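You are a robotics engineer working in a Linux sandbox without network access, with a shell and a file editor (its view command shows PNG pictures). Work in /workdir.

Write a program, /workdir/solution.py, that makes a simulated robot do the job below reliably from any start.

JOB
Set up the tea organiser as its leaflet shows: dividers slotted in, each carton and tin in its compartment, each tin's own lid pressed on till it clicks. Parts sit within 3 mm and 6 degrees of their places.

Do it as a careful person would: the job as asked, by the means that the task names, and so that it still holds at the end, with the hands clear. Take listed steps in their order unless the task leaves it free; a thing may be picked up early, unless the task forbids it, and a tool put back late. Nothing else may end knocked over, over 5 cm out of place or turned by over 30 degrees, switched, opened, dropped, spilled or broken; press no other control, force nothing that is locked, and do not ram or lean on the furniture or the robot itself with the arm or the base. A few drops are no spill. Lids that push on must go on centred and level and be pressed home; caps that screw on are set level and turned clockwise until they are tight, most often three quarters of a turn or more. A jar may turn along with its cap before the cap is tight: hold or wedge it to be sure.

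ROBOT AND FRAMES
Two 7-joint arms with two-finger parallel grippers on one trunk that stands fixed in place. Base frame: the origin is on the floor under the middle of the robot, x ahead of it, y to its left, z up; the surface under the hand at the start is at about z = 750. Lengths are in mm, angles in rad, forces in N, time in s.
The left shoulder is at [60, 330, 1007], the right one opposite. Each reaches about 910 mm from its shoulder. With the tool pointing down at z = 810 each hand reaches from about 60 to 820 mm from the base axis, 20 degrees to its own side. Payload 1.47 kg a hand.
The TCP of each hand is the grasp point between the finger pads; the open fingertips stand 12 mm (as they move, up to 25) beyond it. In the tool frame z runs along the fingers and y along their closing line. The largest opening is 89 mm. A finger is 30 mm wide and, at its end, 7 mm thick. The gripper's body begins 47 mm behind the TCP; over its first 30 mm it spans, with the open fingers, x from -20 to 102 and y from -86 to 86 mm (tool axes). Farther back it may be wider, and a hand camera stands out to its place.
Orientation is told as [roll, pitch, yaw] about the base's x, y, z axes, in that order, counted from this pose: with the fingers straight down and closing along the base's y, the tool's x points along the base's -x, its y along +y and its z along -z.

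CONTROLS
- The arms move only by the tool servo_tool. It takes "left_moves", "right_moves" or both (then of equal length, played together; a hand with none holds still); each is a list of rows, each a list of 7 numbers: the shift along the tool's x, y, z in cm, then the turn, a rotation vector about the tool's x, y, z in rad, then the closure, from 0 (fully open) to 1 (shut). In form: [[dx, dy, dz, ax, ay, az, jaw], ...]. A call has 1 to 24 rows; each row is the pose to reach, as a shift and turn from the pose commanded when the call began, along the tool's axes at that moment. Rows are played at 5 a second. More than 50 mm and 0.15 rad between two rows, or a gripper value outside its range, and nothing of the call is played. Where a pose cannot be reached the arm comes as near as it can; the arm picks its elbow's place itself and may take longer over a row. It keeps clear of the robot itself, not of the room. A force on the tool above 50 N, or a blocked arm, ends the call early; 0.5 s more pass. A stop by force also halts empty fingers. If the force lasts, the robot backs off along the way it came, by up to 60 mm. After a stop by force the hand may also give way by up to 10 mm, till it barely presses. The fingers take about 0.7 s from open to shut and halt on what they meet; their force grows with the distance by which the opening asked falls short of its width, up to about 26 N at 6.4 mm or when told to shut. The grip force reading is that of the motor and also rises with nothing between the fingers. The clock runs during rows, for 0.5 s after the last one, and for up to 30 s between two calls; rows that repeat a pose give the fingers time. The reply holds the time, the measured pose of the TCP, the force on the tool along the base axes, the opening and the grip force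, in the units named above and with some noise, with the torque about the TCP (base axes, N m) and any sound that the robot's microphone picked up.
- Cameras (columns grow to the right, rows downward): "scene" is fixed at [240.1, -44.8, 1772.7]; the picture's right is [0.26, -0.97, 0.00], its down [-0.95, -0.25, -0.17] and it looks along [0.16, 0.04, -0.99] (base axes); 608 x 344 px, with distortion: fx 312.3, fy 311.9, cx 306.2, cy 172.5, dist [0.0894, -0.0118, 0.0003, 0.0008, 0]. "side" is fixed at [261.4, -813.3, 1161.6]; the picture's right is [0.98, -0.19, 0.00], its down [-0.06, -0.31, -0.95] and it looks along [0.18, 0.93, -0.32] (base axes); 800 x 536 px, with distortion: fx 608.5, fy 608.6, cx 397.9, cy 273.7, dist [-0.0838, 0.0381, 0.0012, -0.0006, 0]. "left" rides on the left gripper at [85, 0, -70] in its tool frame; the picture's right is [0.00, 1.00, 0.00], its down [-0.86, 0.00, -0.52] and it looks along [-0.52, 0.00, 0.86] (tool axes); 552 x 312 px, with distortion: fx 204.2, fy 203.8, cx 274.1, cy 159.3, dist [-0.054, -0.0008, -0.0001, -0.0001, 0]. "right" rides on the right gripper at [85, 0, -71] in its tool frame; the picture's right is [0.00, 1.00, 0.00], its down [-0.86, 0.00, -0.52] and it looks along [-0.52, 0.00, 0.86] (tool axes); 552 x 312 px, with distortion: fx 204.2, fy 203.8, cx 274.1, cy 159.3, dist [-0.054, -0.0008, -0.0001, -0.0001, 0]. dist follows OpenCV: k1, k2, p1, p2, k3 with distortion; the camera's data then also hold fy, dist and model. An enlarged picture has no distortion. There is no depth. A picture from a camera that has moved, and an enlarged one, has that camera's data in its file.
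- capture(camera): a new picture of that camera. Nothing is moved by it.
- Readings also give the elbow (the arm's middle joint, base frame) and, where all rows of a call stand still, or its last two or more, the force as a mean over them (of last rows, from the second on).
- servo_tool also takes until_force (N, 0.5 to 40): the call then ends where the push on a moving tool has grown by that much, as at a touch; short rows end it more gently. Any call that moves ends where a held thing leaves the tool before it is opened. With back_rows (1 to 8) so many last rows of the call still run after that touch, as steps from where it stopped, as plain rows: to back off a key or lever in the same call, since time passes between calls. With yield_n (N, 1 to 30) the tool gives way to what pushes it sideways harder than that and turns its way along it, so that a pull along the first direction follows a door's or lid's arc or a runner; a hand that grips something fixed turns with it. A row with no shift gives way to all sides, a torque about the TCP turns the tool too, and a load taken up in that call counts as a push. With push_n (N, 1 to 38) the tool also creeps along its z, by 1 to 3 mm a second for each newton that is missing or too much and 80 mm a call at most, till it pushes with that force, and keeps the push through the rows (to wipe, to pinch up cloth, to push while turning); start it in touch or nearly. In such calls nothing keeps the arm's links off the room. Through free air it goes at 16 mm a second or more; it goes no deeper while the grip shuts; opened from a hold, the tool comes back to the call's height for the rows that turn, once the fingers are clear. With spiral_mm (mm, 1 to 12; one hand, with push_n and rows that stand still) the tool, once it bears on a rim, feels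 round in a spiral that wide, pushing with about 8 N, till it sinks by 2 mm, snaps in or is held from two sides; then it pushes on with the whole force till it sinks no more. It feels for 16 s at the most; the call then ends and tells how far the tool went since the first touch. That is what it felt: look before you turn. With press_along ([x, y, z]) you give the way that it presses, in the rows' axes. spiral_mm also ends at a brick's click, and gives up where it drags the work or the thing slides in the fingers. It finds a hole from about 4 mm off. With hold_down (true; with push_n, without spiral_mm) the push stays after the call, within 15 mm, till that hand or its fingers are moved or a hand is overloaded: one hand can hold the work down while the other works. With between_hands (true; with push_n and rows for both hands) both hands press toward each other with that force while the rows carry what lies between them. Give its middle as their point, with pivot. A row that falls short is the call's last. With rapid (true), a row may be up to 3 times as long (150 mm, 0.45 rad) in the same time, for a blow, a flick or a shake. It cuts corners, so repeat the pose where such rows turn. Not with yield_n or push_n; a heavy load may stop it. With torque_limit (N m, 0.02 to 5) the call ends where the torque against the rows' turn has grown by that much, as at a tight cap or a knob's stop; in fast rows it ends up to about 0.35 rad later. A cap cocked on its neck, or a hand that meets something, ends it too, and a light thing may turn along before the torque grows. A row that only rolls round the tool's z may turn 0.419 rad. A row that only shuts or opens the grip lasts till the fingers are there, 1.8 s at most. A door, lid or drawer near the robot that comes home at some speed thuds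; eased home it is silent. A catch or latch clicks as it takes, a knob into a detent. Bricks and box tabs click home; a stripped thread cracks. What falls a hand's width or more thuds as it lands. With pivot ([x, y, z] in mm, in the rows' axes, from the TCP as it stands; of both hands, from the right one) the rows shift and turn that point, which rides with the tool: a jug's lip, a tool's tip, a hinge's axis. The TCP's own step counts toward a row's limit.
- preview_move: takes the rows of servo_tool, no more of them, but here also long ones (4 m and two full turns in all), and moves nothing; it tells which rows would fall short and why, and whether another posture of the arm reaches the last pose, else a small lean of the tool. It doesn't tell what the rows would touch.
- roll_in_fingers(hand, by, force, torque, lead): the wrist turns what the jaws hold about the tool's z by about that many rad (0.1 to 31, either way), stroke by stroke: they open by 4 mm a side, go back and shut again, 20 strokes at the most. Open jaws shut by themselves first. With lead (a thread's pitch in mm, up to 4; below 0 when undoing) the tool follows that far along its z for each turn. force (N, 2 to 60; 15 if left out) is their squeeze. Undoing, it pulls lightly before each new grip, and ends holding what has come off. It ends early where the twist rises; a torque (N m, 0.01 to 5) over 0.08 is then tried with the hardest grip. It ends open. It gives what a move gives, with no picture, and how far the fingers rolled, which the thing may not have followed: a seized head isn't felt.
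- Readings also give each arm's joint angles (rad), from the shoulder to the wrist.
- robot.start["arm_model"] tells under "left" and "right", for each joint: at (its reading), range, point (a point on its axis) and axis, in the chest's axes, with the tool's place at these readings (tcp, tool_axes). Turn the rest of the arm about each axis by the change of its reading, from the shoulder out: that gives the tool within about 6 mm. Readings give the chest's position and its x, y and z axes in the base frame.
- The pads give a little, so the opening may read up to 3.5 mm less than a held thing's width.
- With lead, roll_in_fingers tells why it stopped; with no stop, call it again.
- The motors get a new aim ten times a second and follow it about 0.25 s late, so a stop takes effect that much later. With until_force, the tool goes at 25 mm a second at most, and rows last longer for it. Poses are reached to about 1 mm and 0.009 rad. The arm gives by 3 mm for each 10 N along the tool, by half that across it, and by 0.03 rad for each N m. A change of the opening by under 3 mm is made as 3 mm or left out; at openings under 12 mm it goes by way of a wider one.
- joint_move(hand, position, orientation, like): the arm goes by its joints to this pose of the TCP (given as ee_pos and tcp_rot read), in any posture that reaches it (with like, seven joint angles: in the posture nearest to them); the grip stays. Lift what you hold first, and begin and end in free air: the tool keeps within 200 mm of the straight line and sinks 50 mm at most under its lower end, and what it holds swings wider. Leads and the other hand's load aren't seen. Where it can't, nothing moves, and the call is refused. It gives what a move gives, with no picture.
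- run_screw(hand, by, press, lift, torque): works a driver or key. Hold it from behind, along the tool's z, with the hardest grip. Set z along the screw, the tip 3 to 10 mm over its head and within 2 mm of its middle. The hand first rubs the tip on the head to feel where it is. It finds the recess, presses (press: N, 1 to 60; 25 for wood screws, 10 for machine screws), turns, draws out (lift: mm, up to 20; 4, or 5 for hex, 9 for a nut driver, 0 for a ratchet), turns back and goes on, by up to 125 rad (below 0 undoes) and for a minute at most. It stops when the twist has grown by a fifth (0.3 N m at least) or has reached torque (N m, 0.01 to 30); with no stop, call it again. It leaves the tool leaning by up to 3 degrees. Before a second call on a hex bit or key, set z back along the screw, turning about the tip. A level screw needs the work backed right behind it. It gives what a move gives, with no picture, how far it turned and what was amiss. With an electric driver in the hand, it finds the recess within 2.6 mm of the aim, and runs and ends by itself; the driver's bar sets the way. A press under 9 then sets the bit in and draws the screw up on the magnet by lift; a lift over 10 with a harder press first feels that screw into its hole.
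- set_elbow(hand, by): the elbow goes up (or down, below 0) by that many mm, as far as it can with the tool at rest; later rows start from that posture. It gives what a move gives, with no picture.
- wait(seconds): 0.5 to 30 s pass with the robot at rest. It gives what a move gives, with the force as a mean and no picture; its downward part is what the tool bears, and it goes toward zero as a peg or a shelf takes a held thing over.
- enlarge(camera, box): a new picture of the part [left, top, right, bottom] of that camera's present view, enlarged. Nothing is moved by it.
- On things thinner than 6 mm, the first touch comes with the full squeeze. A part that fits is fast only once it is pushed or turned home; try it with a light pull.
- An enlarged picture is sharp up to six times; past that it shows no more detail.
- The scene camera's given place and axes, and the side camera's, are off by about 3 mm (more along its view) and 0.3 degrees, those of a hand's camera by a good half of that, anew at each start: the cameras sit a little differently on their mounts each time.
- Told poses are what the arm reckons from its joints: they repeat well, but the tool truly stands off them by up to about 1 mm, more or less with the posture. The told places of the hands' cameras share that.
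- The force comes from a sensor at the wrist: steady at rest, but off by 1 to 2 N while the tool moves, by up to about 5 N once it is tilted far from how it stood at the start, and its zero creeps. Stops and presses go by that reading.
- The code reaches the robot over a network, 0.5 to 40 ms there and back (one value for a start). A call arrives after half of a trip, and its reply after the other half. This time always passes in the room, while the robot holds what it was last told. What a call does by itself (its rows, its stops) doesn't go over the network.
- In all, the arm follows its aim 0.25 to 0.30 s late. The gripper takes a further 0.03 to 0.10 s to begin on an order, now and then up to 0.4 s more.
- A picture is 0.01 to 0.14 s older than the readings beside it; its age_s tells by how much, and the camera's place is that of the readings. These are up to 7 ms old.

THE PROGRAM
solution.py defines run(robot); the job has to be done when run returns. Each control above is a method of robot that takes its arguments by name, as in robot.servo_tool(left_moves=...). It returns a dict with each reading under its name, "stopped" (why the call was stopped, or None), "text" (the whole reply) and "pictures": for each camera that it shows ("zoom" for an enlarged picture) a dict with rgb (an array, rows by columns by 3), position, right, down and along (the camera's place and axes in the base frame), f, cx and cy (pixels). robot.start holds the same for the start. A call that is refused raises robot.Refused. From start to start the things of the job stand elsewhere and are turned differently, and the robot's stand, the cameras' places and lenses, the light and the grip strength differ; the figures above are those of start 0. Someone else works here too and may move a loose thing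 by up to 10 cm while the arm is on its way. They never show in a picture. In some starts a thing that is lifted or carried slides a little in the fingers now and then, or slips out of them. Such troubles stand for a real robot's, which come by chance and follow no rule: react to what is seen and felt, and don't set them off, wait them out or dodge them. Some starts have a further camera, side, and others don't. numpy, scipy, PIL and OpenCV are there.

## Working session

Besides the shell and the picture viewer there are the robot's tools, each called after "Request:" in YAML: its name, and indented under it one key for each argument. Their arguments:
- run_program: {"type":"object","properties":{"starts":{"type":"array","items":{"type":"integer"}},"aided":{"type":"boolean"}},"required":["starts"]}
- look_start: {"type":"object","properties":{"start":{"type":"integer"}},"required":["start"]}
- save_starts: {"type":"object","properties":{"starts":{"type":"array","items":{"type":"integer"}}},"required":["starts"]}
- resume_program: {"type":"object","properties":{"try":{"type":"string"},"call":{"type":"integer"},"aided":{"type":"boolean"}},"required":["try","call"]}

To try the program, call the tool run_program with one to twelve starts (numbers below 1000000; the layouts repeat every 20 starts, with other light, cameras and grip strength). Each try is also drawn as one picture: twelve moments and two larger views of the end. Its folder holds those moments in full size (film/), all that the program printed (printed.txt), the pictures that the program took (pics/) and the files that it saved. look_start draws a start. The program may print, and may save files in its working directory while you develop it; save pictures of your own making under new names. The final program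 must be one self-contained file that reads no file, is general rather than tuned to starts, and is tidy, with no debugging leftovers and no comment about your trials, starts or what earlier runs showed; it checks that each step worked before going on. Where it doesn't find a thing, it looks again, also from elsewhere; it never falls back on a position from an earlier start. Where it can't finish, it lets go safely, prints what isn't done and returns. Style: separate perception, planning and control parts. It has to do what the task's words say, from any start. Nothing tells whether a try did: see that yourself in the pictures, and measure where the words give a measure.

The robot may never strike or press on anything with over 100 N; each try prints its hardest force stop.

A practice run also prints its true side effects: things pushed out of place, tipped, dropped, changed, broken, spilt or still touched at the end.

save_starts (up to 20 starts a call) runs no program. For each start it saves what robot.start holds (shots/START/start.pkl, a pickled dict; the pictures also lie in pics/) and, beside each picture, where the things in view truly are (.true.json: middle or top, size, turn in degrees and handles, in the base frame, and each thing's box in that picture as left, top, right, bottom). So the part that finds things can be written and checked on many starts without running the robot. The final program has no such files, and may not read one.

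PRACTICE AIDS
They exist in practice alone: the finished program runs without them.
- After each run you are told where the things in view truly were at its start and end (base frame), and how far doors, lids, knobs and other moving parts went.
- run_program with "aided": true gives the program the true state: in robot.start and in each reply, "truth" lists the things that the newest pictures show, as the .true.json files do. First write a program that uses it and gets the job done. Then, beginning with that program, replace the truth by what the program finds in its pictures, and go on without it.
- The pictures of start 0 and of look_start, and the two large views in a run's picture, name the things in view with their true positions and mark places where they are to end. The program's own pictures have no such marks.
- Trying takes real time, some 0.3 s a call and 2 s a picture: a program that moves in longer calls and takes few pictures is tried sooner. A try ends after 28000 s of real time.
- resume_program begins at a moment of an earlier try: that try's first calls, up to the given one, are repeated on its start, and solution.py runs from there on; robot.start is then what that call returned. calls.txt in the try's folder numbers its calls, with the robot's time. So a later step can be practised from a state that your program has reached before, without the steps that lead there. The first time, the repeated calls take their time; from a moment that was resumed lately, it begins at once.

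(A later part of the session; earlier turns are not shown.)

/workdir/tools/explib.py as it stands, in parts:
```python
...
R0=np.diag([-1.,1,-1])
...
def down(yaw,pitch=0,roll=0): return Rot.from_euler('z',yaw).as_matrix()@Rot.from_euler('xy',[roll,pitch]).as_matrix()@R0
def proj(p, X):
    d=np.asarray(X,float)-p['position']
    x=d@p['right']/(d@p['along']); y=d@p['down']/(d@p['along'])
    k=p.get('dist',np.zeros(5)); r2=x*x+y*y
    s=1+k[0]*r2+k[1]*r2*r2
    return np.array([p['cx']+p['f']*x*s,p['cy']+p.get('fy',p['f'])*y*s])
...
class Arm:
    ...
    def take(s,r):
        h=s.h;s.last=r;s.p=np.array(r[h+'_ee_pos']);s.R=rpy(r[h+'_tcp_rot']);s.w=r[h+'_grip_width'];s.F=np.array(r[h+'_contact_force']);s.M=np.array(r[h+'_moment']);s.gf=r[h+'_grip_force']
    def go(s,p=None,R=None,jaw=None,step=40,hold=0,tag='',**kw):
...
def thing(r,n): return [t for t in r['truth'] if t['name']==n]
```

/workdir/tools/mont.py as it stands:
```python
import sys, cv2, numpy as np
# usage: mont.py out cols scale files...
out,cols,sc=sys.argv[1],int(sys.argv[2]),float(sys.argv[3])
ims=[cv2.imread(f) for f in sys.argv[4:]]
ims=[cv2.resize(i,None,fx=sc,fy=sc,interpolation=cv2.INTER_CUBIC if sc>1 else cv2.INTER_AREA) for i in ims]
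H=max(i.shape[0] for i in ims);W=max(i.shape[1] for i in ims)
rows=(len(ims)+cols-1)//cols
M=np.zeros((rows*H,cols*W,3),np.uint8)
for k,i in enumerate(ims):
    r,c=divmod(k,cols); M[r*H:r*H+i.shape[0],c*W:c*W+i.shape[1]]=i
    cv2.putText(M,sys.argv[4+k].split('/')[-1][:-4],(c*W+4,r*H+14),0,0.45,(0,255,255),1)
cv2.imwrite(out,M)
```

View /tmp/v/m.png

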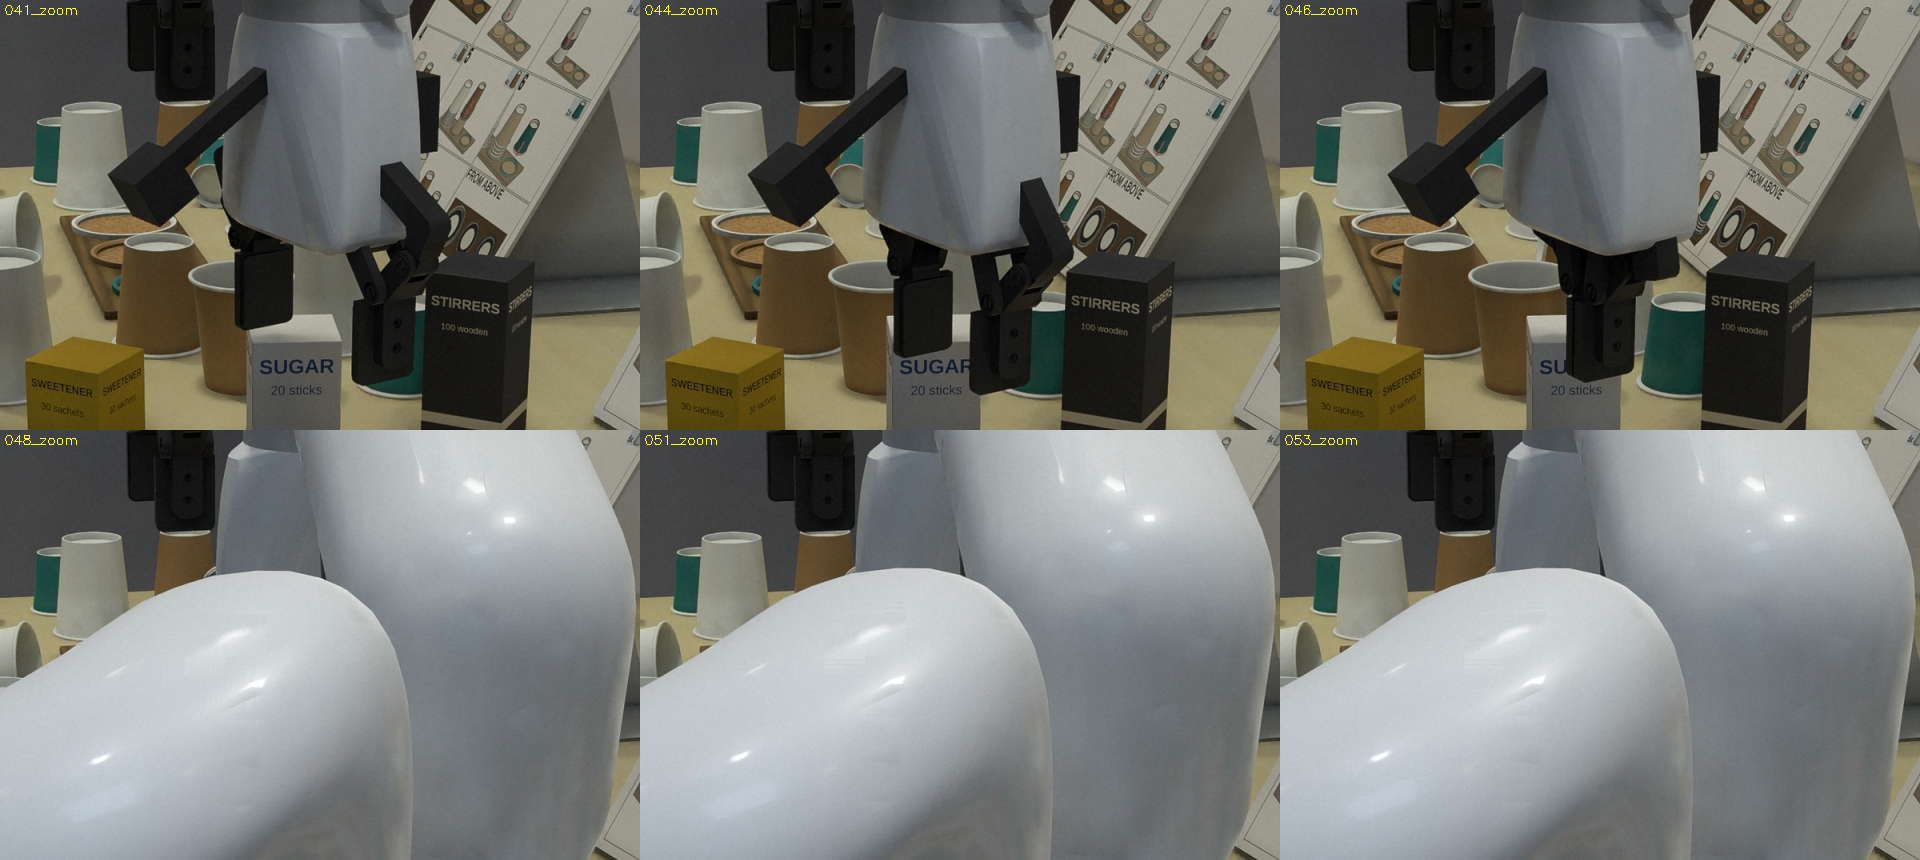

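```bash
cd /workdir; cat >> tools/explib.py <<'E'
def fk(model,chest,q):
    R=np.eye(3);t=np.zeros(3);pts=[];axs=[]
    for a,p,d in zip(np.array(model['axis']),np.array(model['point']),np.array(q)-model['at']):
        a=R@a/np.linalg.norm(a);p=R@p+t;pts.append(p+chest);axs.append(a)
        S=Rot.from_rotvec(a*d).as_matrix();R=S@R;t=S@(t-p)+p
    return R@model['tcp']+t+chest,R@np.array(model['tool_axes']).T,np.array(pts),np.array(axs)
def ik(start,h,p,R,q3=0.0):
    m=start['arm_model'][h];ch=np.array(start['chest position']);sg=1 if h=='right' else -1
    az=np.arctan2(p[1]+330*sg,p[0]-60);yaw=np.arctan2(-R[1,0],-R[0,0])
    q=np.array([sg*az,0.2,q3,1.6,0,1.2,(sg*(az-yaw))%(2*np.pi)-np.pi])
    for _ in range(50):
        P,Q,pts,axs=fk(m,ch,q)
        e=np.r_[(p-P)/300,Rot.from_matrix(R@Q.T).as_rotvec(),q3-q[2]]
        J=np.vstack([np.cross(axs,P-pts).T/300,axs.T,np.eye(7)[2]])
        q=q+np.clip(np.linalg.solve(J.T@J+1e-4*np.eye(7),J.T@e),-.3,.3)
    return q,np.linalg.norm(e)
def jm(A,p,R,q3=0.0):
    q,e=ik(A.r.start,A.h,np.array(p,float),R,q3)
    t=time.time()
    r=A.r.joint_move(hand=A.h,position=[float(x) for x in p],orientation=[float(x) for x in Rot.from_matrix(R@R0).as_euler('xyz')],like=[float(x) for x in q])
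    A.take(r);A.cp,A.cR=np.array(p,float),R
    print('jm t',r['clock'],'real %.1f'%(time.time()-t),'want',q,round(e,4),'got',r[A.h+'_joint angles'],'err',A.p-p,Rot.from_matrix(A.R@R.T).as_rotvec()*1000,r[A.h+'_elbow'],r['stopped'])
    return r
LOG=[]
def shot(A,tag,box=None,cam=None):
    cam=cam or A.h
    r=A.r.enlarge(camera=cam,box=[int(b) for b in box]) if box is not None else A.r.capture(camera=cam)
    p=dict(r['pictures']['zoom' if box is not None else cam]);p.update(tag=tag,tp=A.p.copy(),tR=A.R.copy(),w=A.w,hand=cam,truth=r.get('truth'))
    LOG.append(p);return p
def dump(): pickle.dump(LOG,open('log.pkl','wb'))
def camat(A):
    p=dict(A.r.start['pictures'][A.h]);p['position']=A.p+A.R@[85,0,-70.5];p['right']=A.R@[0,1,0];p['down']=A.R@[-.856,0,-.517];p['along']=A.R@[-.517,0,.856];return p
def zshot(A,tag,X,k):
    c=proj(camat(A),X);w,h=552/k,312/k
    c=np.clip(c,[w/2,h/2],[552-w/2,312-h/2])
    return shot(A,tag,[c[0]-w/2,c[1]-h/2,c[0]+w/2,c[1]+h/2])
def lookat(X,yaw,d,pitch=0):
    R=down(yaw,pitch);return np.array(X)-R@[-.517,0,.856]*d-R@[85,0,-70.5],R
E
cat tools/explib.py > solution.py; cat >> solution.py <<'E'
def run(robot):
    s=robot.start
    A=Arm(robot,'right');L=Arm(robot,'left')
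    jm(L,[300,480,1080],down(0.8));jm(A,[300,-480,1080],down(-0.8))
    org=thing(s,'tea organiser')[0]['centre']
    shot(A,'scene',cam='scene')
    jm(A,[org[0]-50,org[1],950],down(-0.3))
    p=shot(A,'full'); print([ (t['name'],t['centre'],t['yaw']) for t in p['truth'] if t['name']=='tea organiser'])
    shot(A,'fullzoom',[0,0,552,312])
    for yaw in (-0.2,-1.57,-3.14,-4.7):
        A.go([org[0],org[1],900],down(yaw),hold=1);print(A.last['right_joint angles'],A.last['right_elbow'])
        p=zshot(A,'org%g'%yaw,[org[0],org[1],785],2);print([ (t['name'],t['centre'],t['yaw']) for t in p['truth'] if t['name']=='tea organiser'])
    A.go(R=down(-3.14))
    t=[t for t in p['truth'] if t['name']=='tea organiser'][0];a=np.radians(t['yaw']);c=np.array(t['centre'])
    ex=np.array([np.cos(a),np.sin(a),0]);ey=np.array([-np.sin(a),np.cos(a),0])
    A.go([c[0],c[1],850],down(a),hold=1)
    zshot(A,'groove',c-ex*97+[0,0,21],6); zshot(A,'groove2',c+ex*97+[0,0,21],6);shot(A,'low')
    A.go([c[0],c[1],960],down(-1.57));print(A.last['right_joint angles'],A.last['right_elbow'])
    d=np.array(thing(s,'short divider')[1]['centre'])
    A.go([d[0],d[1],900],down(-1.57),hold=1);print(A.last['right_joint angles'],A.last['right_elbow'])
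    zshot(A,'stand',d,2)
    A.go([d[0],d[1],870],down(-3.14),hold=1);print(A.last['right_joint angles'],A.last['right_elbow'])
    zshot(A,'stand2',d,2)
    d=np.array(thing(s,'red tea tin')[0]['centre'])
    A.go(A.cp+[0,0,80]);A.go([d[0],d[1],880],down(-3.14),hold=1);print(A.last['right_joint angles'],A.last['right_elbow'])
    zshot(A,'tin',d+[0,0,20],3.5)
    d=np.array(thing(s,'green tin lid')[0]['centre'])
    A.go(A.cp+[0,0,80]);A.go([d[0],d[1],960],down(-1.57),hold=1);A.go([d[0],d[1],830],hold=1);print(A.last['right_joint angles'],A.last['right_elbow'])
    zshot(A,'lid',d,4.5)
    A.go(A.cp+[0,0,150])
    A.go([420,-60,980],down(-1.57),jaw=0.38,hold=3)
    jm(L,[420,200,1000],down(1.57,-0.9))
    zshot(L,'fingers',A.p+[0,0,10],4)
    dump()
E
```

```text
(no output)
```

Request:
run_program:
  starts: [0]
  aided: true

```text
start 0: the program crashed; ended at 45 s after 34 calls; force stops 0; side effects: none; picture: runs/005_start0/film.png
truly, at the start (base frame, mm): tea organiser middle [472.0, -23.0, 771.0], turned -98.0 degrees; long divider middle [348.0, -39.0, 772.0], turned -89.0 degrees; short divider middle [278.0, -40.0, 772.0], turned -89.0 degrees; short divider middle [313.0, -39.0, 772.0], turned -89.0 degrees; red tea tin middle [396.0, -194.0, 783.0], turned -86.0 degrees; green tea tin middle [315.0, -190.0, 783.0], turned -168.0 degrees; blue tea tin middle [541.0, -197.0, 783.0], turned -113.0 degrees; sugar carton middle [502.0, 164.0, 794.0], turned -9.0 degrees; stirrer carton middle [625.0, 188.0, 806.0], turned 51.0 degrees; sweetener carton middle [382.0, 199.0, 784.0], turned 140.0 degrees; red tin lid middle [647.0, 96.0, 755.0], turned 58.0 degrees; green tin lid middle [636.0, -85.0, 755.0], turned -6.0 degrees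; blue tin lid middle [650.0, -4.0, 755.0], turned 99.0 degrees; large paper cup middle [343.0, 340.0, 796.0], turned -43.0 degrees; medium paper cup middle [503.0, 315.0, 789.0], turned -70.0 degrees; small paper cup middle [610.0, 290.0, 780.0], turned 98.0 degrees
truly, at the end (base frame, mm): tea organiser middle [472.0, -23.0, 771.0], turned -98.0 degrees; long divider middle [348.0, -39.0, 772.0], turned -89.0 degrees; short divider middle [278.0, -40.0, 772.0], turned -89.0 degrees; short divider middle [313.0, -39.0, 772.0], turned -89.0 degrees; red tea tin middle [396.0, -194.0, 783.0], turned -86.0 degrees; green tea tin middle [315.0, -190.0, 783.0], turned -168.0 degrees; blue tea tin middle [541.0, -197.0, 783.0], turned -113.0 degrees; sugar carton middle [502.0, 164.0, 794.0], turned -9.0 degrees; stirrer carton middle [625.0, 188.0, 806.0], turned 51.0 degrees; sweetener carton middle [382.0, 199.0, 784.0], turned 140.0 degrees; red tin lid middle [647.0, 96.0, 755.0], turned 58.0 degrees; green tin lid middle [636.0, -85.0, 755.0], turned -6.0 degrees; blue tin lid middle [650.0, -4.0, 755.0], turned 99.0 degrees; divider stand middle [313.0, -39.0, 757.0], turned -89.0 degrees; small paper cup middle [338.0, 460.0, 780.0], turned -43.0 degrees; large paper cup middle [343.0, 340.0, 796.0], turned -43.0 degrees
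11, -0.937] [135.0, -271.1, 1288.9]
 t 28.6 real 0.5 p [312.9 -39.3 899.9] err [-0.1 -0.3 -0.1] rerr [ 4.    -2.001 -2.004] w 88.8 gf 0.0 F [0.2 0.1 0. ] M [-0.01  0.03  0.01] None []
[0.789, -0.194, 0.066, 2.454, 0.017, 0.878, -0.728] [54.0, -331.0, 1305.0]
 t 31.8 real 0.8 p [313.1 -39.1 870.1] err [ 0.1 -0.1  0.1] rerr [ 3.     2.    -3.188] w 88.8 gf 0.1 F [-0.1  0.   0.4] M [ 0.   -0.01  0.01] None []
[0.635, -0.138, 0.218, 2.492, 0.047, 0.784, 0.819] [62.0, -314.9, 1303.8]
 t 33.0 real 0.3 p [312.9 -39.3 950.5] err [-0.1 -0.3  0.5] rerr [ 3.     0.    -3.185] w 88.8 gf 0.0 F [-0.2 -0.1  0. ] M [ 0.01 -0.02  0.  ] None []
 t 34.7 real 0.5 p [ 396.2 -194.1  879.6] err [ 0.2 -0.1 -0.4] rerr [ 2.998  2.003 -1.188] w 88.8 gf 0.0 F [-0.2 -0.1  0.1] M [ 0.01 -0.03  0.01] None []
[0.513, -0.232, -0.131, 2.555, -0.037, 0.82, 0.412] [48.9, -344.0, 1303.9]
 t 35.8 real 0.3 p [ 396.1 -194.1  960. ] err [ 0.1 -0.1  0. ] rerr [ 3.     0.003 -1.185] w 88.8 gf 0.0 F [-0.2  0.1  0.2] M [-0.02 -0.03  0.  ] None []
 t 38.9 real 0.8 p [636.1 -85.2 959.2] err [ 0.1 -0.2 -0.8] rerr [-1.999  2.001 -3.002] w 88.8 gf 0.1 F [-0.2  0.1  0.4] M [-0.01 -0.03  0.  ] None []
 t 40.5 real 0.6 p [635.9 -85.2 829.2] err [-0.1 -0.2 -0.8] rerr [-3.998  2.005 -4.004] w 88.8 gf 0.1 F [-0.2  0.   0. ] M [ 0.   -0.02  0.01] None []
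[0.459, 0.672, -0.075, 1.494, 0.054, 0.979, -1.196] [262.1, -233.8, 1203.9]
 t 42.1 real 0.4 p [636.  -85.  980.2] err [0.  0.  0.2] rerr [-2.     0.002 -4.   ] w 88.8 gf 0.1 F [-0.2  0.3  0.8] M [-0.04 -0.02  0.  ] None []
 t 44.5 real 0.7 p [420.  -60.2 979.6] err [ 0.  -0.2 -0.4] rerr [-2.     0.002 -4.   ] w 54.8 gf 0.1 F [0.  0.3 0.2] M [-0.05  0.    0.  ] None []
Traceback (most recent call last):
  File "solution.py", line 106, in run
    jm(L,[420,200,1000],down(1.57,-0.9))
    ~~^^^^^^^^^^^^^^^^^^^^^^^^^^^^^^^^^^
  File "solution.py", line 56, in jm
    r=A.r.joint_move(hand=A.h,position=[float(x) for x in p],orientation=[float(x) for x in Rot.from_matrix(R@R0).as_euler('xyz')],like=[float(x) for x in q])
Refused: it found no way there; nothing moved
```

```bash
cd /workdir; d=$(ls -d runs/* | tail -1); cut -c1-260 $d/printed.txt; python3 tools/mont.py /tmp/v/m.png 3 1.2 $(ls $d/pics/*.png | tail -n +5)
```

```text
jm t 2.2 real 0.7 want [-0.558 -0.665  0.     2.296 -0.     1.51  -2.9  ] 0.0 got [-0.494, -0.665, -0.044, 2.295, -0.028, 1.511, -2.868] err [-0.2  0.5  0. ] [0. 0. 1.] [-64.0, 266.0, 1269.8] None
jm t 5.1 real 0.9 want [-0.559 -0.665  0.     2.296  0.     1.511 -2.9  ] 0.0 got [-0.497, -0.663, -0.042, 2.293, -0.024, 1.513, -2.871] err [ 0.2  0.1 -0.4] [2.868 2.788 1.   ] [-63.1, -266.0, 1270.0] None
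jm t 8.0 real 0.9 want [ 0.703  0.034  0.     2.052  0.     1.055 -2.138] 0.0 got [0.567, 0.033, 0.138, 2.054, -0.009, 1.056, -2.131] err [ 0.1 -0.9 -0.1] [-2.797 -2.275 -0.003] [108.1, -290.9, 1297.8] None
[('tea organiser', [472.0, -23.0, 771.0], -98.0)]
 t 9.3 real 0.3 p [472.8 -24.4 899.6] err [ 0.8 -1.4 -0.4] rerr [ 3.92  -0.797 -1.   ] w 88.8 gf 0.0 F [-0.5 -0.2  0.1] M [ 0.04 -0.06  0.  ] None []
[0.637, 0.213, -0.002, 1.979, 0.003, 0.948, -2.306] [151.2, -263.1, 1281.7]
[('tea organiser', [472.0, -23.0, 771.0], -98.0)]
 t 12.9 real 0.9 p [471.9 -23.1 900.2] err [-0.1 -0.1  0.2] rerr [ 2.    -0.001 -3.   ] w 88.8 gf 0.1 F [-0.3 -0.2  0.5] M [ 0.03 -0.03  0.  ] None []
[0.731, 0.215, -0.098, 1.976, 0.028, 0.951, -0.949] [148.0, -258.0, 1282.1]
[('tea organiser', [472.0, -23.0, 771.0], -98.0)]
 t 16.1 real 0.8 p [471.9 -23.1 900. ] err [-0.1 -0.1  0. ] rerr [-1.998 -2.002 -1.002] w 88.8 gf 0.1 F [0.  0.  0.3] M [0.   0.   0.01] None []
[0.843, 0.22, -0.215, 1.974, 0.056, 0.953, 0.6] [144.0, -252.1, 1282.1]
[('tea organiser', [472.0, -23.0, 771.0], -98.0)]
 t 19.4 real 0.8 p [472.1 -23.3 900.3] err [ 0.1 -0.3  0.3] rerr [ 3.024 -1.963 -0.188] w 88.8 gf 0.1 F [ 0.  -0.1  0. ] M [0.01 0.   0.01] None []
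[1.023, 0.23, -0.408, 1.977, 0.113, 0.953, 2.117] [136.9, -244.1, 1280.9]
[('tea organiser', [472.0, -23.0, 771.0], -98.0)]
 t 22.4 real 0.8 p [472.6 -23.1 899.9] err [ 0.6 -0.1 -0.1] rerr [-1.995 -2.005  1.998] w 88.8 gf 0.1 F [-0.1  0.1  0. ] M [-0.01 -0.01  0.  ] None []
 t 25.4 real 0.7 p [472.  -22.8 850. ] err [0.  0.2 0. ] rerr [ 2.971 -0.418 -0.577] w 88.8 gf 0.2 F [ 0.  -0.3  0.3] M [0.04 0.02 0.01] None []
 t 26.8 real 0.4 p [471.8 -23.3 960.2] err [-0.2 -0.3  0.2] rerr [ 2. -0. -2.] w 88.8 gf 0.0 F [-0.1 -0.2  0. ] M [0.02 0.   0.  ] None []
[0.696, 0.15, -0.061, 1.88, 0.012, 1.11, -0.937] [135.0, -271.1, 1288.9]
 t 28.6 real 0.5 p [312.9 -39.3 899.9] err [-0.1 -0.3 -0.1] rerr [ 4.    -2.001 -2.004] w 88.8 gf 0.0 F [0.2 0.1 0. ] M [-0.01  0.03  0.01] None []
[0.789, -0.194, 0.066, 2.454, 0.017, 0.878, -0.728] [54.0, -331.0, 1305.0]
 t 31.8 real 0.8 p [313.1 -39.1 870.1] err [ 0.1 -0.1  0.1] rerr [ 3.     2.    -3.188] w 88.8 gf 0.1 F [-0.1  0.   0.4] M [ 0.   -0.01  0.01] None []
[0.635, -0.138, 0.218, 2.492, 0.047, 0.784, 0.819] [62.0, -314.9, 1303.8]
 t 33.0 real 0.3 p [312.9 -39.3 950.5] err [-0.1 -0.3  0.5] rerr [ 3.     0.    -3.185] w 88.8 gf 0.0 F [-0.2 -0.1  0. ] M [ 0.01 -0.02  0.  ] None []
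 t 34.7 real 0.5 p [ 396.2 -194.1  879.6] err [ 0.2 -0.1 -0.4] rerr [ 2.998  2.003 -1.188] w 88.8 gf 0.0 F [-0.2 -0.1  0.1] M [ 0.01 -0.03  0.01] None []
[0.513, -0.232, -0.131, 2.555, -0.037, 0.82, 0.412] [48.9, -344.0, 1303.9]
 t 35.8 real 0.3 p [ 396.1 -194.1  960. ] err [ 0.1 -0.1  0. ] rerr [ 3.     0.003 -1.185] w 88.8 gf 0.0 F [-0.2  0.1  0.2] M [-0.02 -0.03  0.  ] None []
 t 38.9 real 0.8 p [636.1 -85.2 959.2] err [ 0.1 -0.2 -0.8] rerr [-1.999  2.001 -3.002] w 88.8 gf 0.1 F [-0.2  0.1  0.4] M [-0.01 -0.03  0.  ] None []
 t 40.5 real 0.6 p [635.9 -85.2 829.2] err [-0.1 -0.2 -0.8] rerr [-3.998  2.005 -4.004] w 88.8 gf 0.1 F [-0.2  0.   0. ] M [ 0.   -0.02  0.01] None []
[0.459, 0.672, -0.075, 1.494, 0.054, 0.979, -1.196] [262.1, -233.8, 1203.9]
 t 42.1 real 0.4 p [636.  -85.  980.2] err [0.  0.  0.2] rerr [-2.     0.002 -4.   ] w 88.8 gf 0.1 F [-0.2  0.3  0.8] M [-0.04 -0.02  0.  ] None []
 t 44.5 real 0.7 p [420.  -60.2 979.6] err [ 0.  -0.2 -0.4] rerr [-2.     0.002 -4.   ] w 54.8 gf 0.1 F [0.  0.3 0.2] M [-0.05  0.    0.  ] None []
Traceback (most recent call last):
  File "solution.py", line 106, in run
    jm(L,[420,200,1000],down(1.57,-0.9))
    ~~^^^^^^^^^^^^^^^^^^^^^^^^^^^^^^^^^^
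  File "solution.py", line 56, in jm
    r=A.r.joint_move(hand=A.h,position=[float(x) for x in p],orientation=[float(x) for x in Rot.from_matrix(R@R0).as_euler('xyz')],like=[float(x) for x in q])
Refused: it found no way there; nothing moved
```

View /tmp/v/m.png

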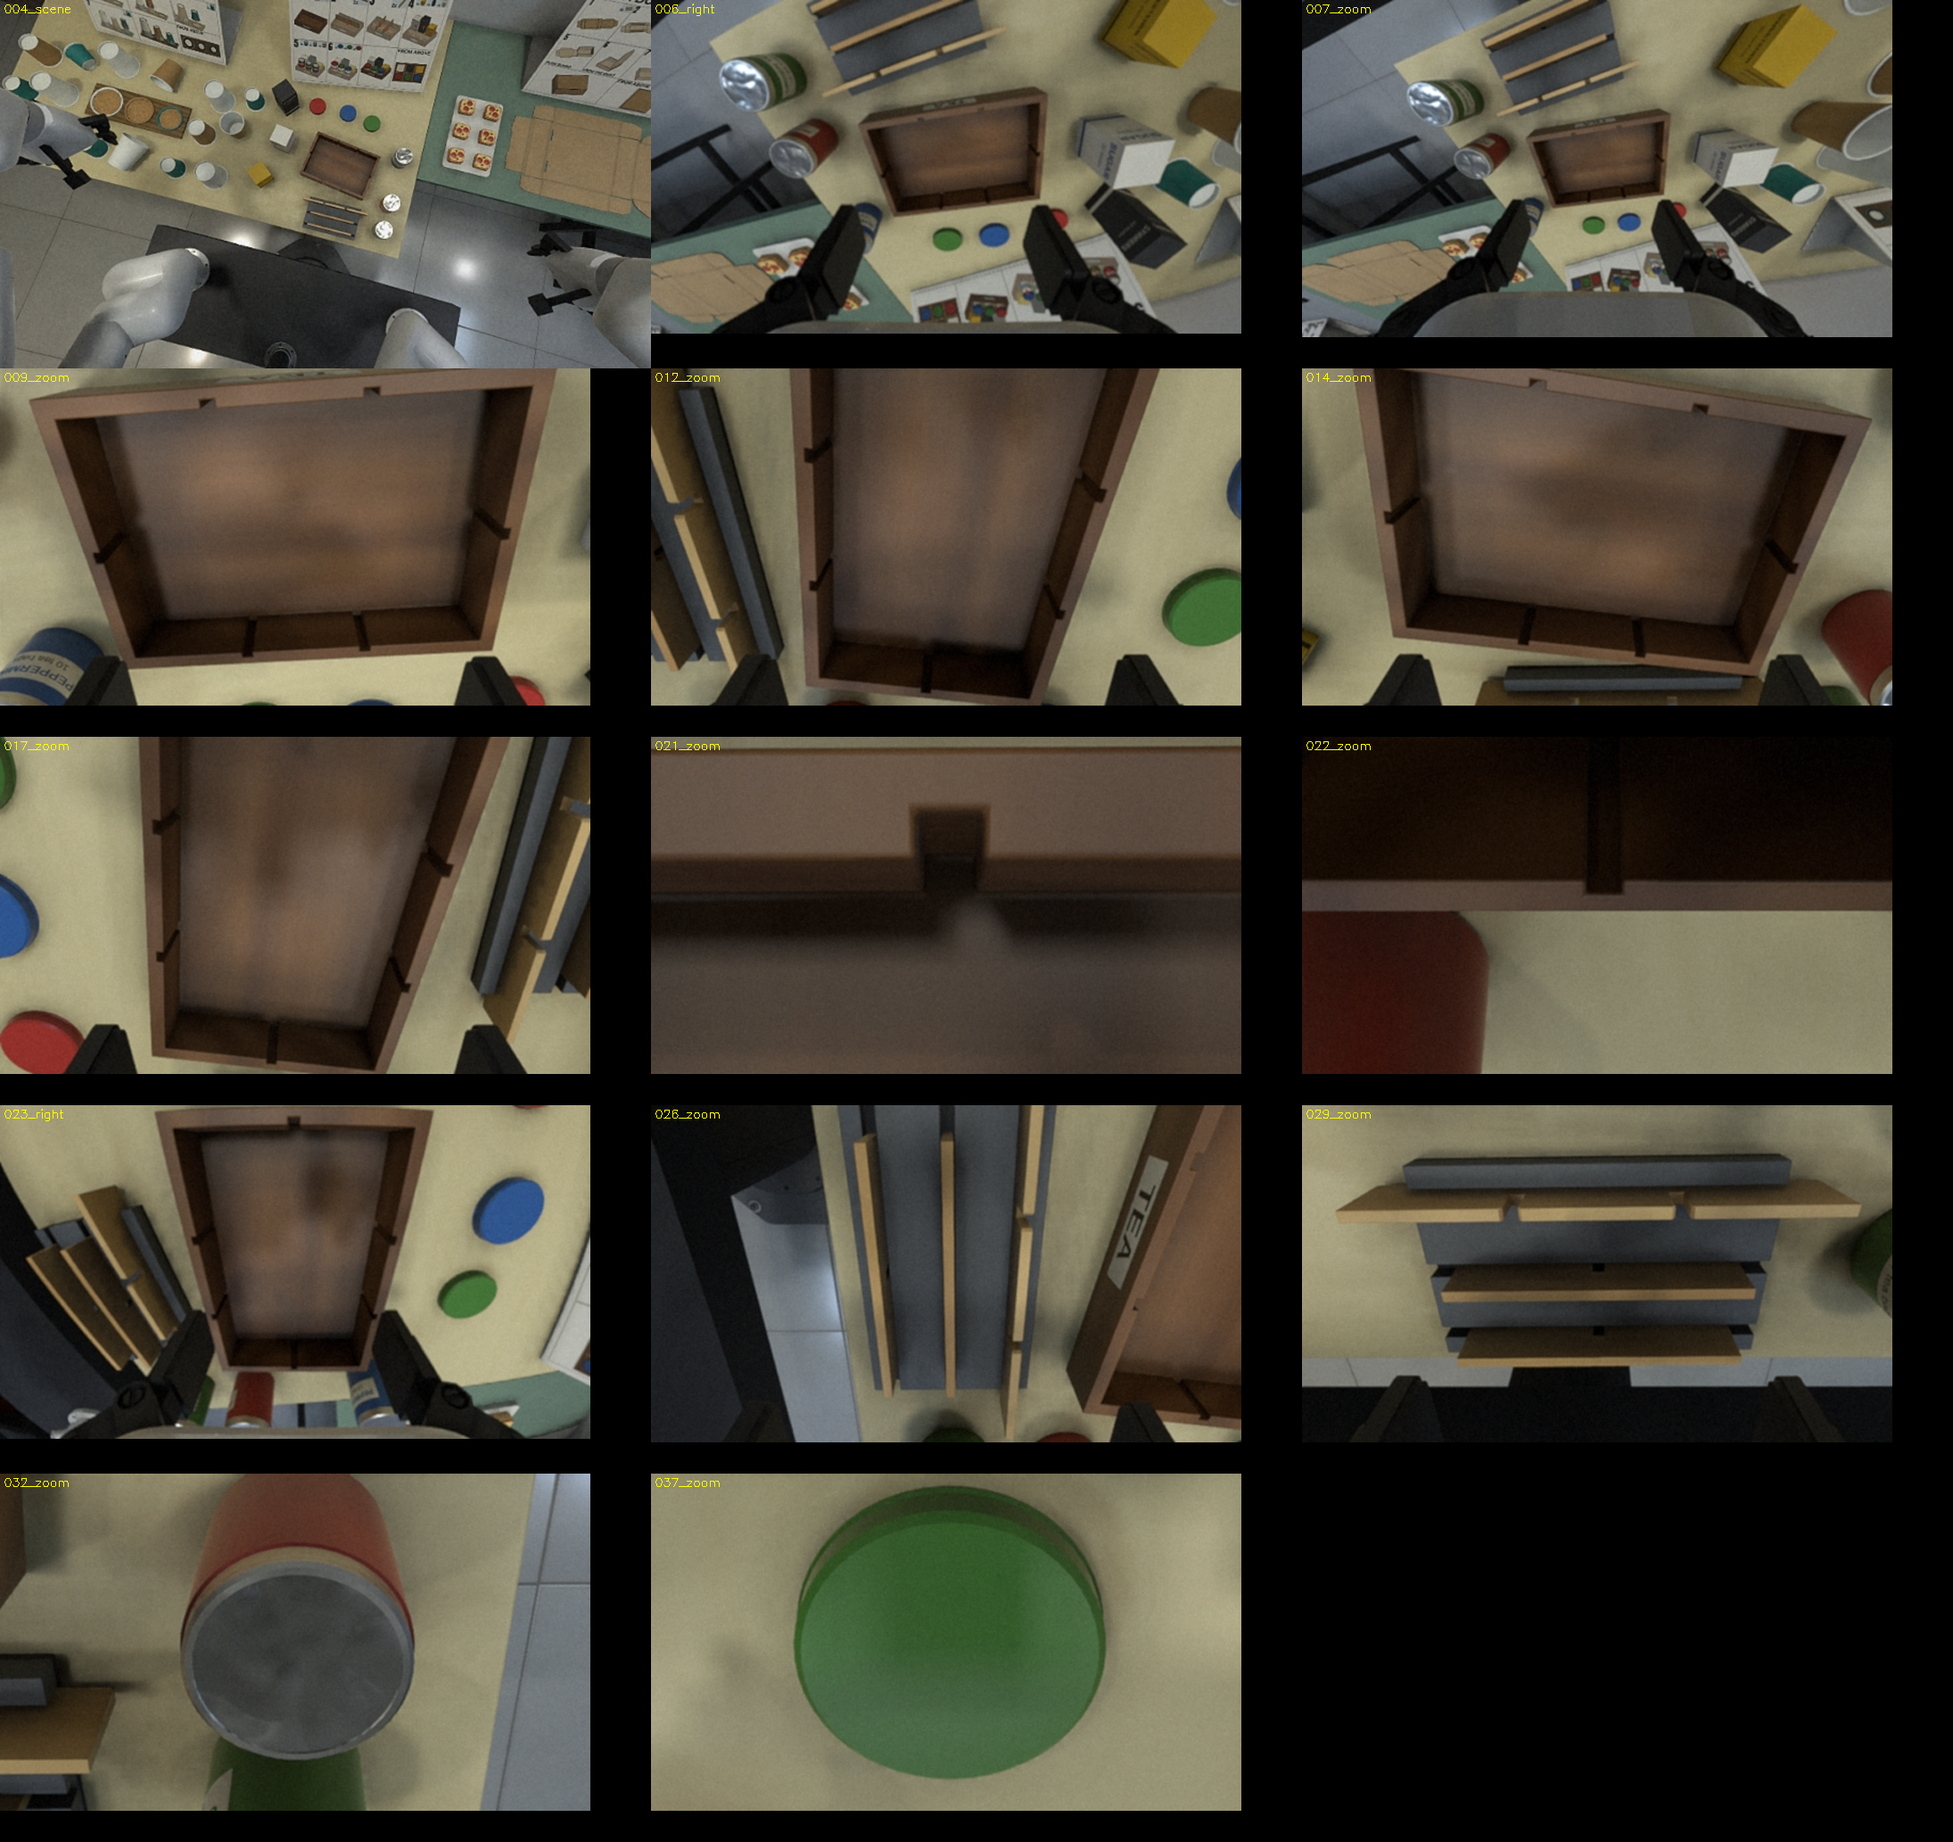

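Request:
save_starts:
  starts: [20,21,22,23,24,25,26,27,28,29,30,31,32,33,34,35,36,37,38,39]

```text
shots/20: start.pkl, pics/000_scene.true.json, pics/000_right.true.json, pics/000_left.true.json, pics/000_side.true.json
shots/21: start.pkl, pics/000_scene.true.json, pics/000_right.true.json, pics/000_left.true.json, pics/000_side.true.json
shots/22: start.pkl, pics/000_scene.true.json, pics/000_right.true.json, pics/000_left.true.json, pics/000_side.true.json
shots/23: start.pkl, pics/000_scene.true.json, pics/000_right.true.json, pics/000_left.true.json, pics/000_side.true.json
shots/24: start.pkl, pics/000_scene.true.json, pics/000_right.true.json, pics/000_left.true.json, pics/000_side.true.json
shots/25: start.pkl, pics/000_scene.true.json, pics/000_right.true.json, pics/000_left.true.json, pics/000_side.true.json
shots/26: start.pkl, pics/000_scene.true.json, pics/000_right.true.json, pics/000_left.true.json, pics/000_side.true.json
shots/27: start.pkl, pics/000_scene.true.json, pics/000_right.true.json, pics/000_left.true.json, pics/000_side.true.json
shots/28: start.pkl, pics/000_scene.true.json, pics/000_right.true.json, pics/000_left.true.json, pics/000_side.true.json
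shots/29: start.pkl, pics/000_scene.true.json, pics/000_right.true.json, pics/000_left.true.json, pics/000_side.true.json
shots/30: start.pkl, pics/000_scene.true.json, pics/000_right.true.json, pics/000_left.true.json, pics/000_side.true.json
shots/31: start.pkl, pics/000_scene.true.json, pics/000_right.true.json, pics/000_left.true.json, pics/000_side.true.json
shots/32: start.pkl, pics/000_scene.true.json, pics/000_right.true.json, pics/000_left.true.json, pics/000_side.true.json
shots/33: start.pkl, pics/000_scene.true.json, pics/000_right.true.json, pics/000_left.true.json, pics/000_side.true.json
shots/34: start.pkl, pics/000_scene.true.json, pics/000_right.true.json, pics/000_left.true.json, pics/000_side.true.json
shots/35: start.pkl, pics/000_scene.true.json, pics/000_right.true.json, pics/000_left.true.json, pics/000_side.true.json
shots/36: start.pkl, pics/000_scene.true.json, pics/000_right.true.json, pics/000_left.true.json, pics/000_side.true.json
shots/37: start.pkl, pics/000_scene.true.json, pics/000_right.true.json, pics/000_left.true.json, pics/000_side.true.json
shots/38: start.pkl, pics/000_scene.true.json, pics/000_right.true.json, pics/000_left.true.json, pics/000_side.true.json
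shots/39: start.pkl, pics/000_scene.true.json, pics/000_right.true.json, pics/000_left.true.json, pics/000_side.true.json
```

```bash
cd /workdir; cat > tools/data.py <<'E'
import pickle, json, glob, numpy as np
def truth(i):
    th={}
    for f in glob.glob(f'/workdir/shots/{i}/pics/*.true.json'):
        for t in json.load(open(f))['things']: th[(t['name'],tuple(t['centre']))]=t
    return list(th.values())
def start(i): return pickle.load(open(f'/workdir/shots/{i}/start.pkl','rb'))
def one(T,n): return [t for t in T if t['name']==n][0]
E
cat > /tmp/c.py <<'E'
import sys; sys.path.insert(0,'/workdir/tools')
from data import *; from explib import proj
import cv2
from collections import defaultdict
S=defaultdict(list)
def col(p,X):
    u=proj(p,X); h,w=p['rgb'].shape[:2]
    if not(3<u[0]<w-3 and 3<u[1]<h-3): return None
    if p is not None and p['f']<210 and u[1]>185: return None
    x,y=int(u[0]),int(u[1]); return np.median(p['rgb'][y-1:y+2,x-1:x+2].reshape(-1,3),0)+2
for i in range(40):
    s=start(i);T=truth(i);o=np.array(one(T,'tea organiser')['centre'])
    for c in ('left','right','scene'):
        p=s['pictures'][c]
        cs=[col(p,[o[0]+a,o[1]+b,750]) for a in range(-190,200,20) for b in range(-200,260,20)]
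        cs=np.array([q for q in cs if q is not None])
        if len(cs)<100: continue
        L=np.log(cs);ch=np.c_[L[:,0]-L[:,1],L[:,2]-L[:,1]]
        m=np.array([.04,-.33])
        for r in (.15,.1,.06,.06):
            k=(np.linalg.norm(ch-m,axis=1)<r)&(cs[:,1]>70);m=ch[k].mean(0)
        b=np.median(L[k,1]);S['table '+c].append([*m,np.exp(b)])
        for t in T:
            n=t['name']
            if 'cup' in n and 'small' not in n: continue
            X=np.array([*t['centre'][:2],t['foot_top_z'][1]],float)
            if n=='tea organiser': X[2]=756
            if n=='divider stand': X[0]+=17
            if 'tea tin' in n:
                d=p['position']-X
                if np.hypot(*d[:2])<.5*d[2]: continue
                X[:2]+=26*d[:2]/np.hypot(*d[:2]);X[2]=762
            q=col(p,X)
            if q is None: continue
            q=np.log(q);S[n].append([q[0]-q[1]-m[0],q[2]-q[1]-m[1],q.max()-b])
for n,v in sorted(S.items()):
    v=np.array(v);print('%-18s %3d'%(n,len(v)),*[np.round(np.percentile(v[:,j],[0,15,50,85,100]),2) for j in range(3)])
ims=[]
for i in range(40):
    s=start(i);T=truth(i);o=np.array(one(T,'tea organiser')['centre']);p=s['pictures']['scene']
    g=np.array([[proj(p,[o[0]+a,o[1]+b,750+(a-235)*1.0]) for b in np.linspace(100,-230,110)] for a in np.linspace(350,215,60)],np.float32)
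    ims.append(cv2.resize(cv2.remap(p['rgb'][:,:,::-1],g,None,cv2.INTER_LINEAR),None,fx=2,fy=2))
cv2.imwrite('/tmp/v/m.png',np.vstack([np.hstack(ims[j:j+5]) for j in range(0,40,5)]))
E
python3 /tmp/c.py; python3 - <<'E'
import sys; sys.path.insert(0,'/workdir/tools')
from data import *
for i in (0,20,1,21,12,32): print(i,[(t['centre'][:2],t['yaw']) for t in truth(i) if t['name'] in('tea organiser','red tea tin')], list(start(i)['pictures']))
print([i for i in range(40) if 'side' not in start(i)['pictures']])
E
```

```text
blue tea tin        69 [-0.43 -0.37 -0.26 -0.11  0.18] [0.06 0.34 0.49 0.55 0.6 ] [-1.24 -1.04 -0.92 -0.77  0.15]
blue tin lid        83 [-0.78 -0.63 -0.57 -0.51 -0.08] [0.23 0.69 0.74 0.76 0.79] [-0.5  -0.2  -0.11 -0.05  0.02]
coaster board        2 [0.16 0.16 0.16 0.16 0.16] [-0.25 -0.24 -0.23 -0.22 -0.21] [0.   0.01 0.03 0.05 0.06]
divider stand       36 [-0.13 -0.1  -0.08 -0.05 -0.03] [0.16 0.24 0.26 0.3  0.32] [-1.22 -1.04 -0.81 -0.61 -0.49]
green tea tin       32 [-0.48 -0.41 -0.39 -0.19  0.06] [-0.74 -0.63 -0.58 -0.35  0.29] [-1.16 -1.02 -0.89 -0.77  0.21]
green tin lid       84 [-0.58 -0.57 -0.51 -0.37 -0.03] [-0.54 -0.48 -0.41 -0.19  0.38] [-1.73 -0.3  -0.23 -0.17  0.03]
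long divider       116 [-0.05  0.03  0.07  0.09  0.19] [-0.29 -0.06 -0.01  0.05  0.21] [-0.99 -0.43 -0.06  0.18  0.31]
pizza square         8 [-0.07 -0.06  0.26  0.4   0.47] [-0.05 -0.04 -0.01  0.23  0.24] [-0.19 -0.14  0.03  0.3   0.36]
red tea tin         49 [0.19 0.5  0.81 0.88 0.93] [-0.2  -0.15 -0.11 -0.08 -0.01] [-0.84 -0.65 -0.58 -0.5  -0.26]
red tin lid         79 [-0.07  0.84  0.95  1.02  1.1 ] [0.06 0.14 0.16 0.18 0.26] [-1.14 -0.05  0.03  0.11  0.21]
short divider      177 [-0.06  0.05  0.08  0.12  0.22] [-0.25 -0.08 -0.    0.1   0.26] [-1.11 -0.63 -0.2   0.06  0.24]
small paper cup     49 [-0.12 -0.09 -0.07 -0.05  0.  ] [-0.01  0.2   0.22  0.25  0.31] [-1.07 -0.34  0.34  0.4   0.5 ]
stirrer carton      58 [-0.3  -0.08 -0.06 -0.04  0.  ] [-0.03  0.23  0.25  0.28  0.35] [-2.63 -1.02 -0.89 -0.67  0.35]
sugar carton       103 [-0.11 -0.07 -0.05 -0.05 -0.01] [-0.01  0.18  0.2   0.21  0.31] [-1.56 -0.1   0.1   0.35  0.5 ]
sweetener carton   105 [-0.01  0.12  0.14  0.16  0.18] [-1.28 -1.02 -0.9  -0.69  0.2 ] [-1.94 -0.24  0.03  0.22  0.41]
table left          40 [-0.    0.06  0.09  0.11  0.17] [-0.38 -0.31 -0.27 -0.23 -0.16] [110.   124.77 136.   156.3  195.  ]
table right         40 [0.02 0.05 0.08 0.12 0.18] [-0.38 -0.32 -0.26 -0.23 -0.17] [109.   120.85 139.5  154.12 176.  ]
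table scene         40 [-0.    0.05  0.1   0.12  0.19] [-0.36 -0.3  -0.26 -0.22 -0.15] [118.   125.85 145.25 168.15 186.  ]
tea organiser      120 [-0.06  0.19  0.23  0.26  0.31] [-0.2  -0.09 -0.02  0.02  0.23] [-0.51 -0.42 -0.33 -0.24  0.22]
0 [([472.0, -23.0], -98.0), ([396.0, -194.0], -86.0)] ['scene', 'right', 'left', 'side']
20 [([472.0, -23.0], -98.0), ([396.0, -194.0], -86.0)] ['scene', 'right', 'left', 'side']
1 [([541.0, -5.0], -91.0), ([464.0, -177.0], -50.0)] ['scene', 'right', 'left', 'side']
21 [([541.0, -5.0], -91.0), ([464.0, -177.0], -50.0)] ['scene', 'right', 'left', 'side']
12 [([439.0, -66.0], 91.0), ([317.0, -297.0], 66.0)] ['scene', 'right', 'left', 'side']
32 [([439.0, -66.0], 91.0), ([317.0, -297.0], 66.0)] ['scene', 'right', 'left', 'side']
[]
```

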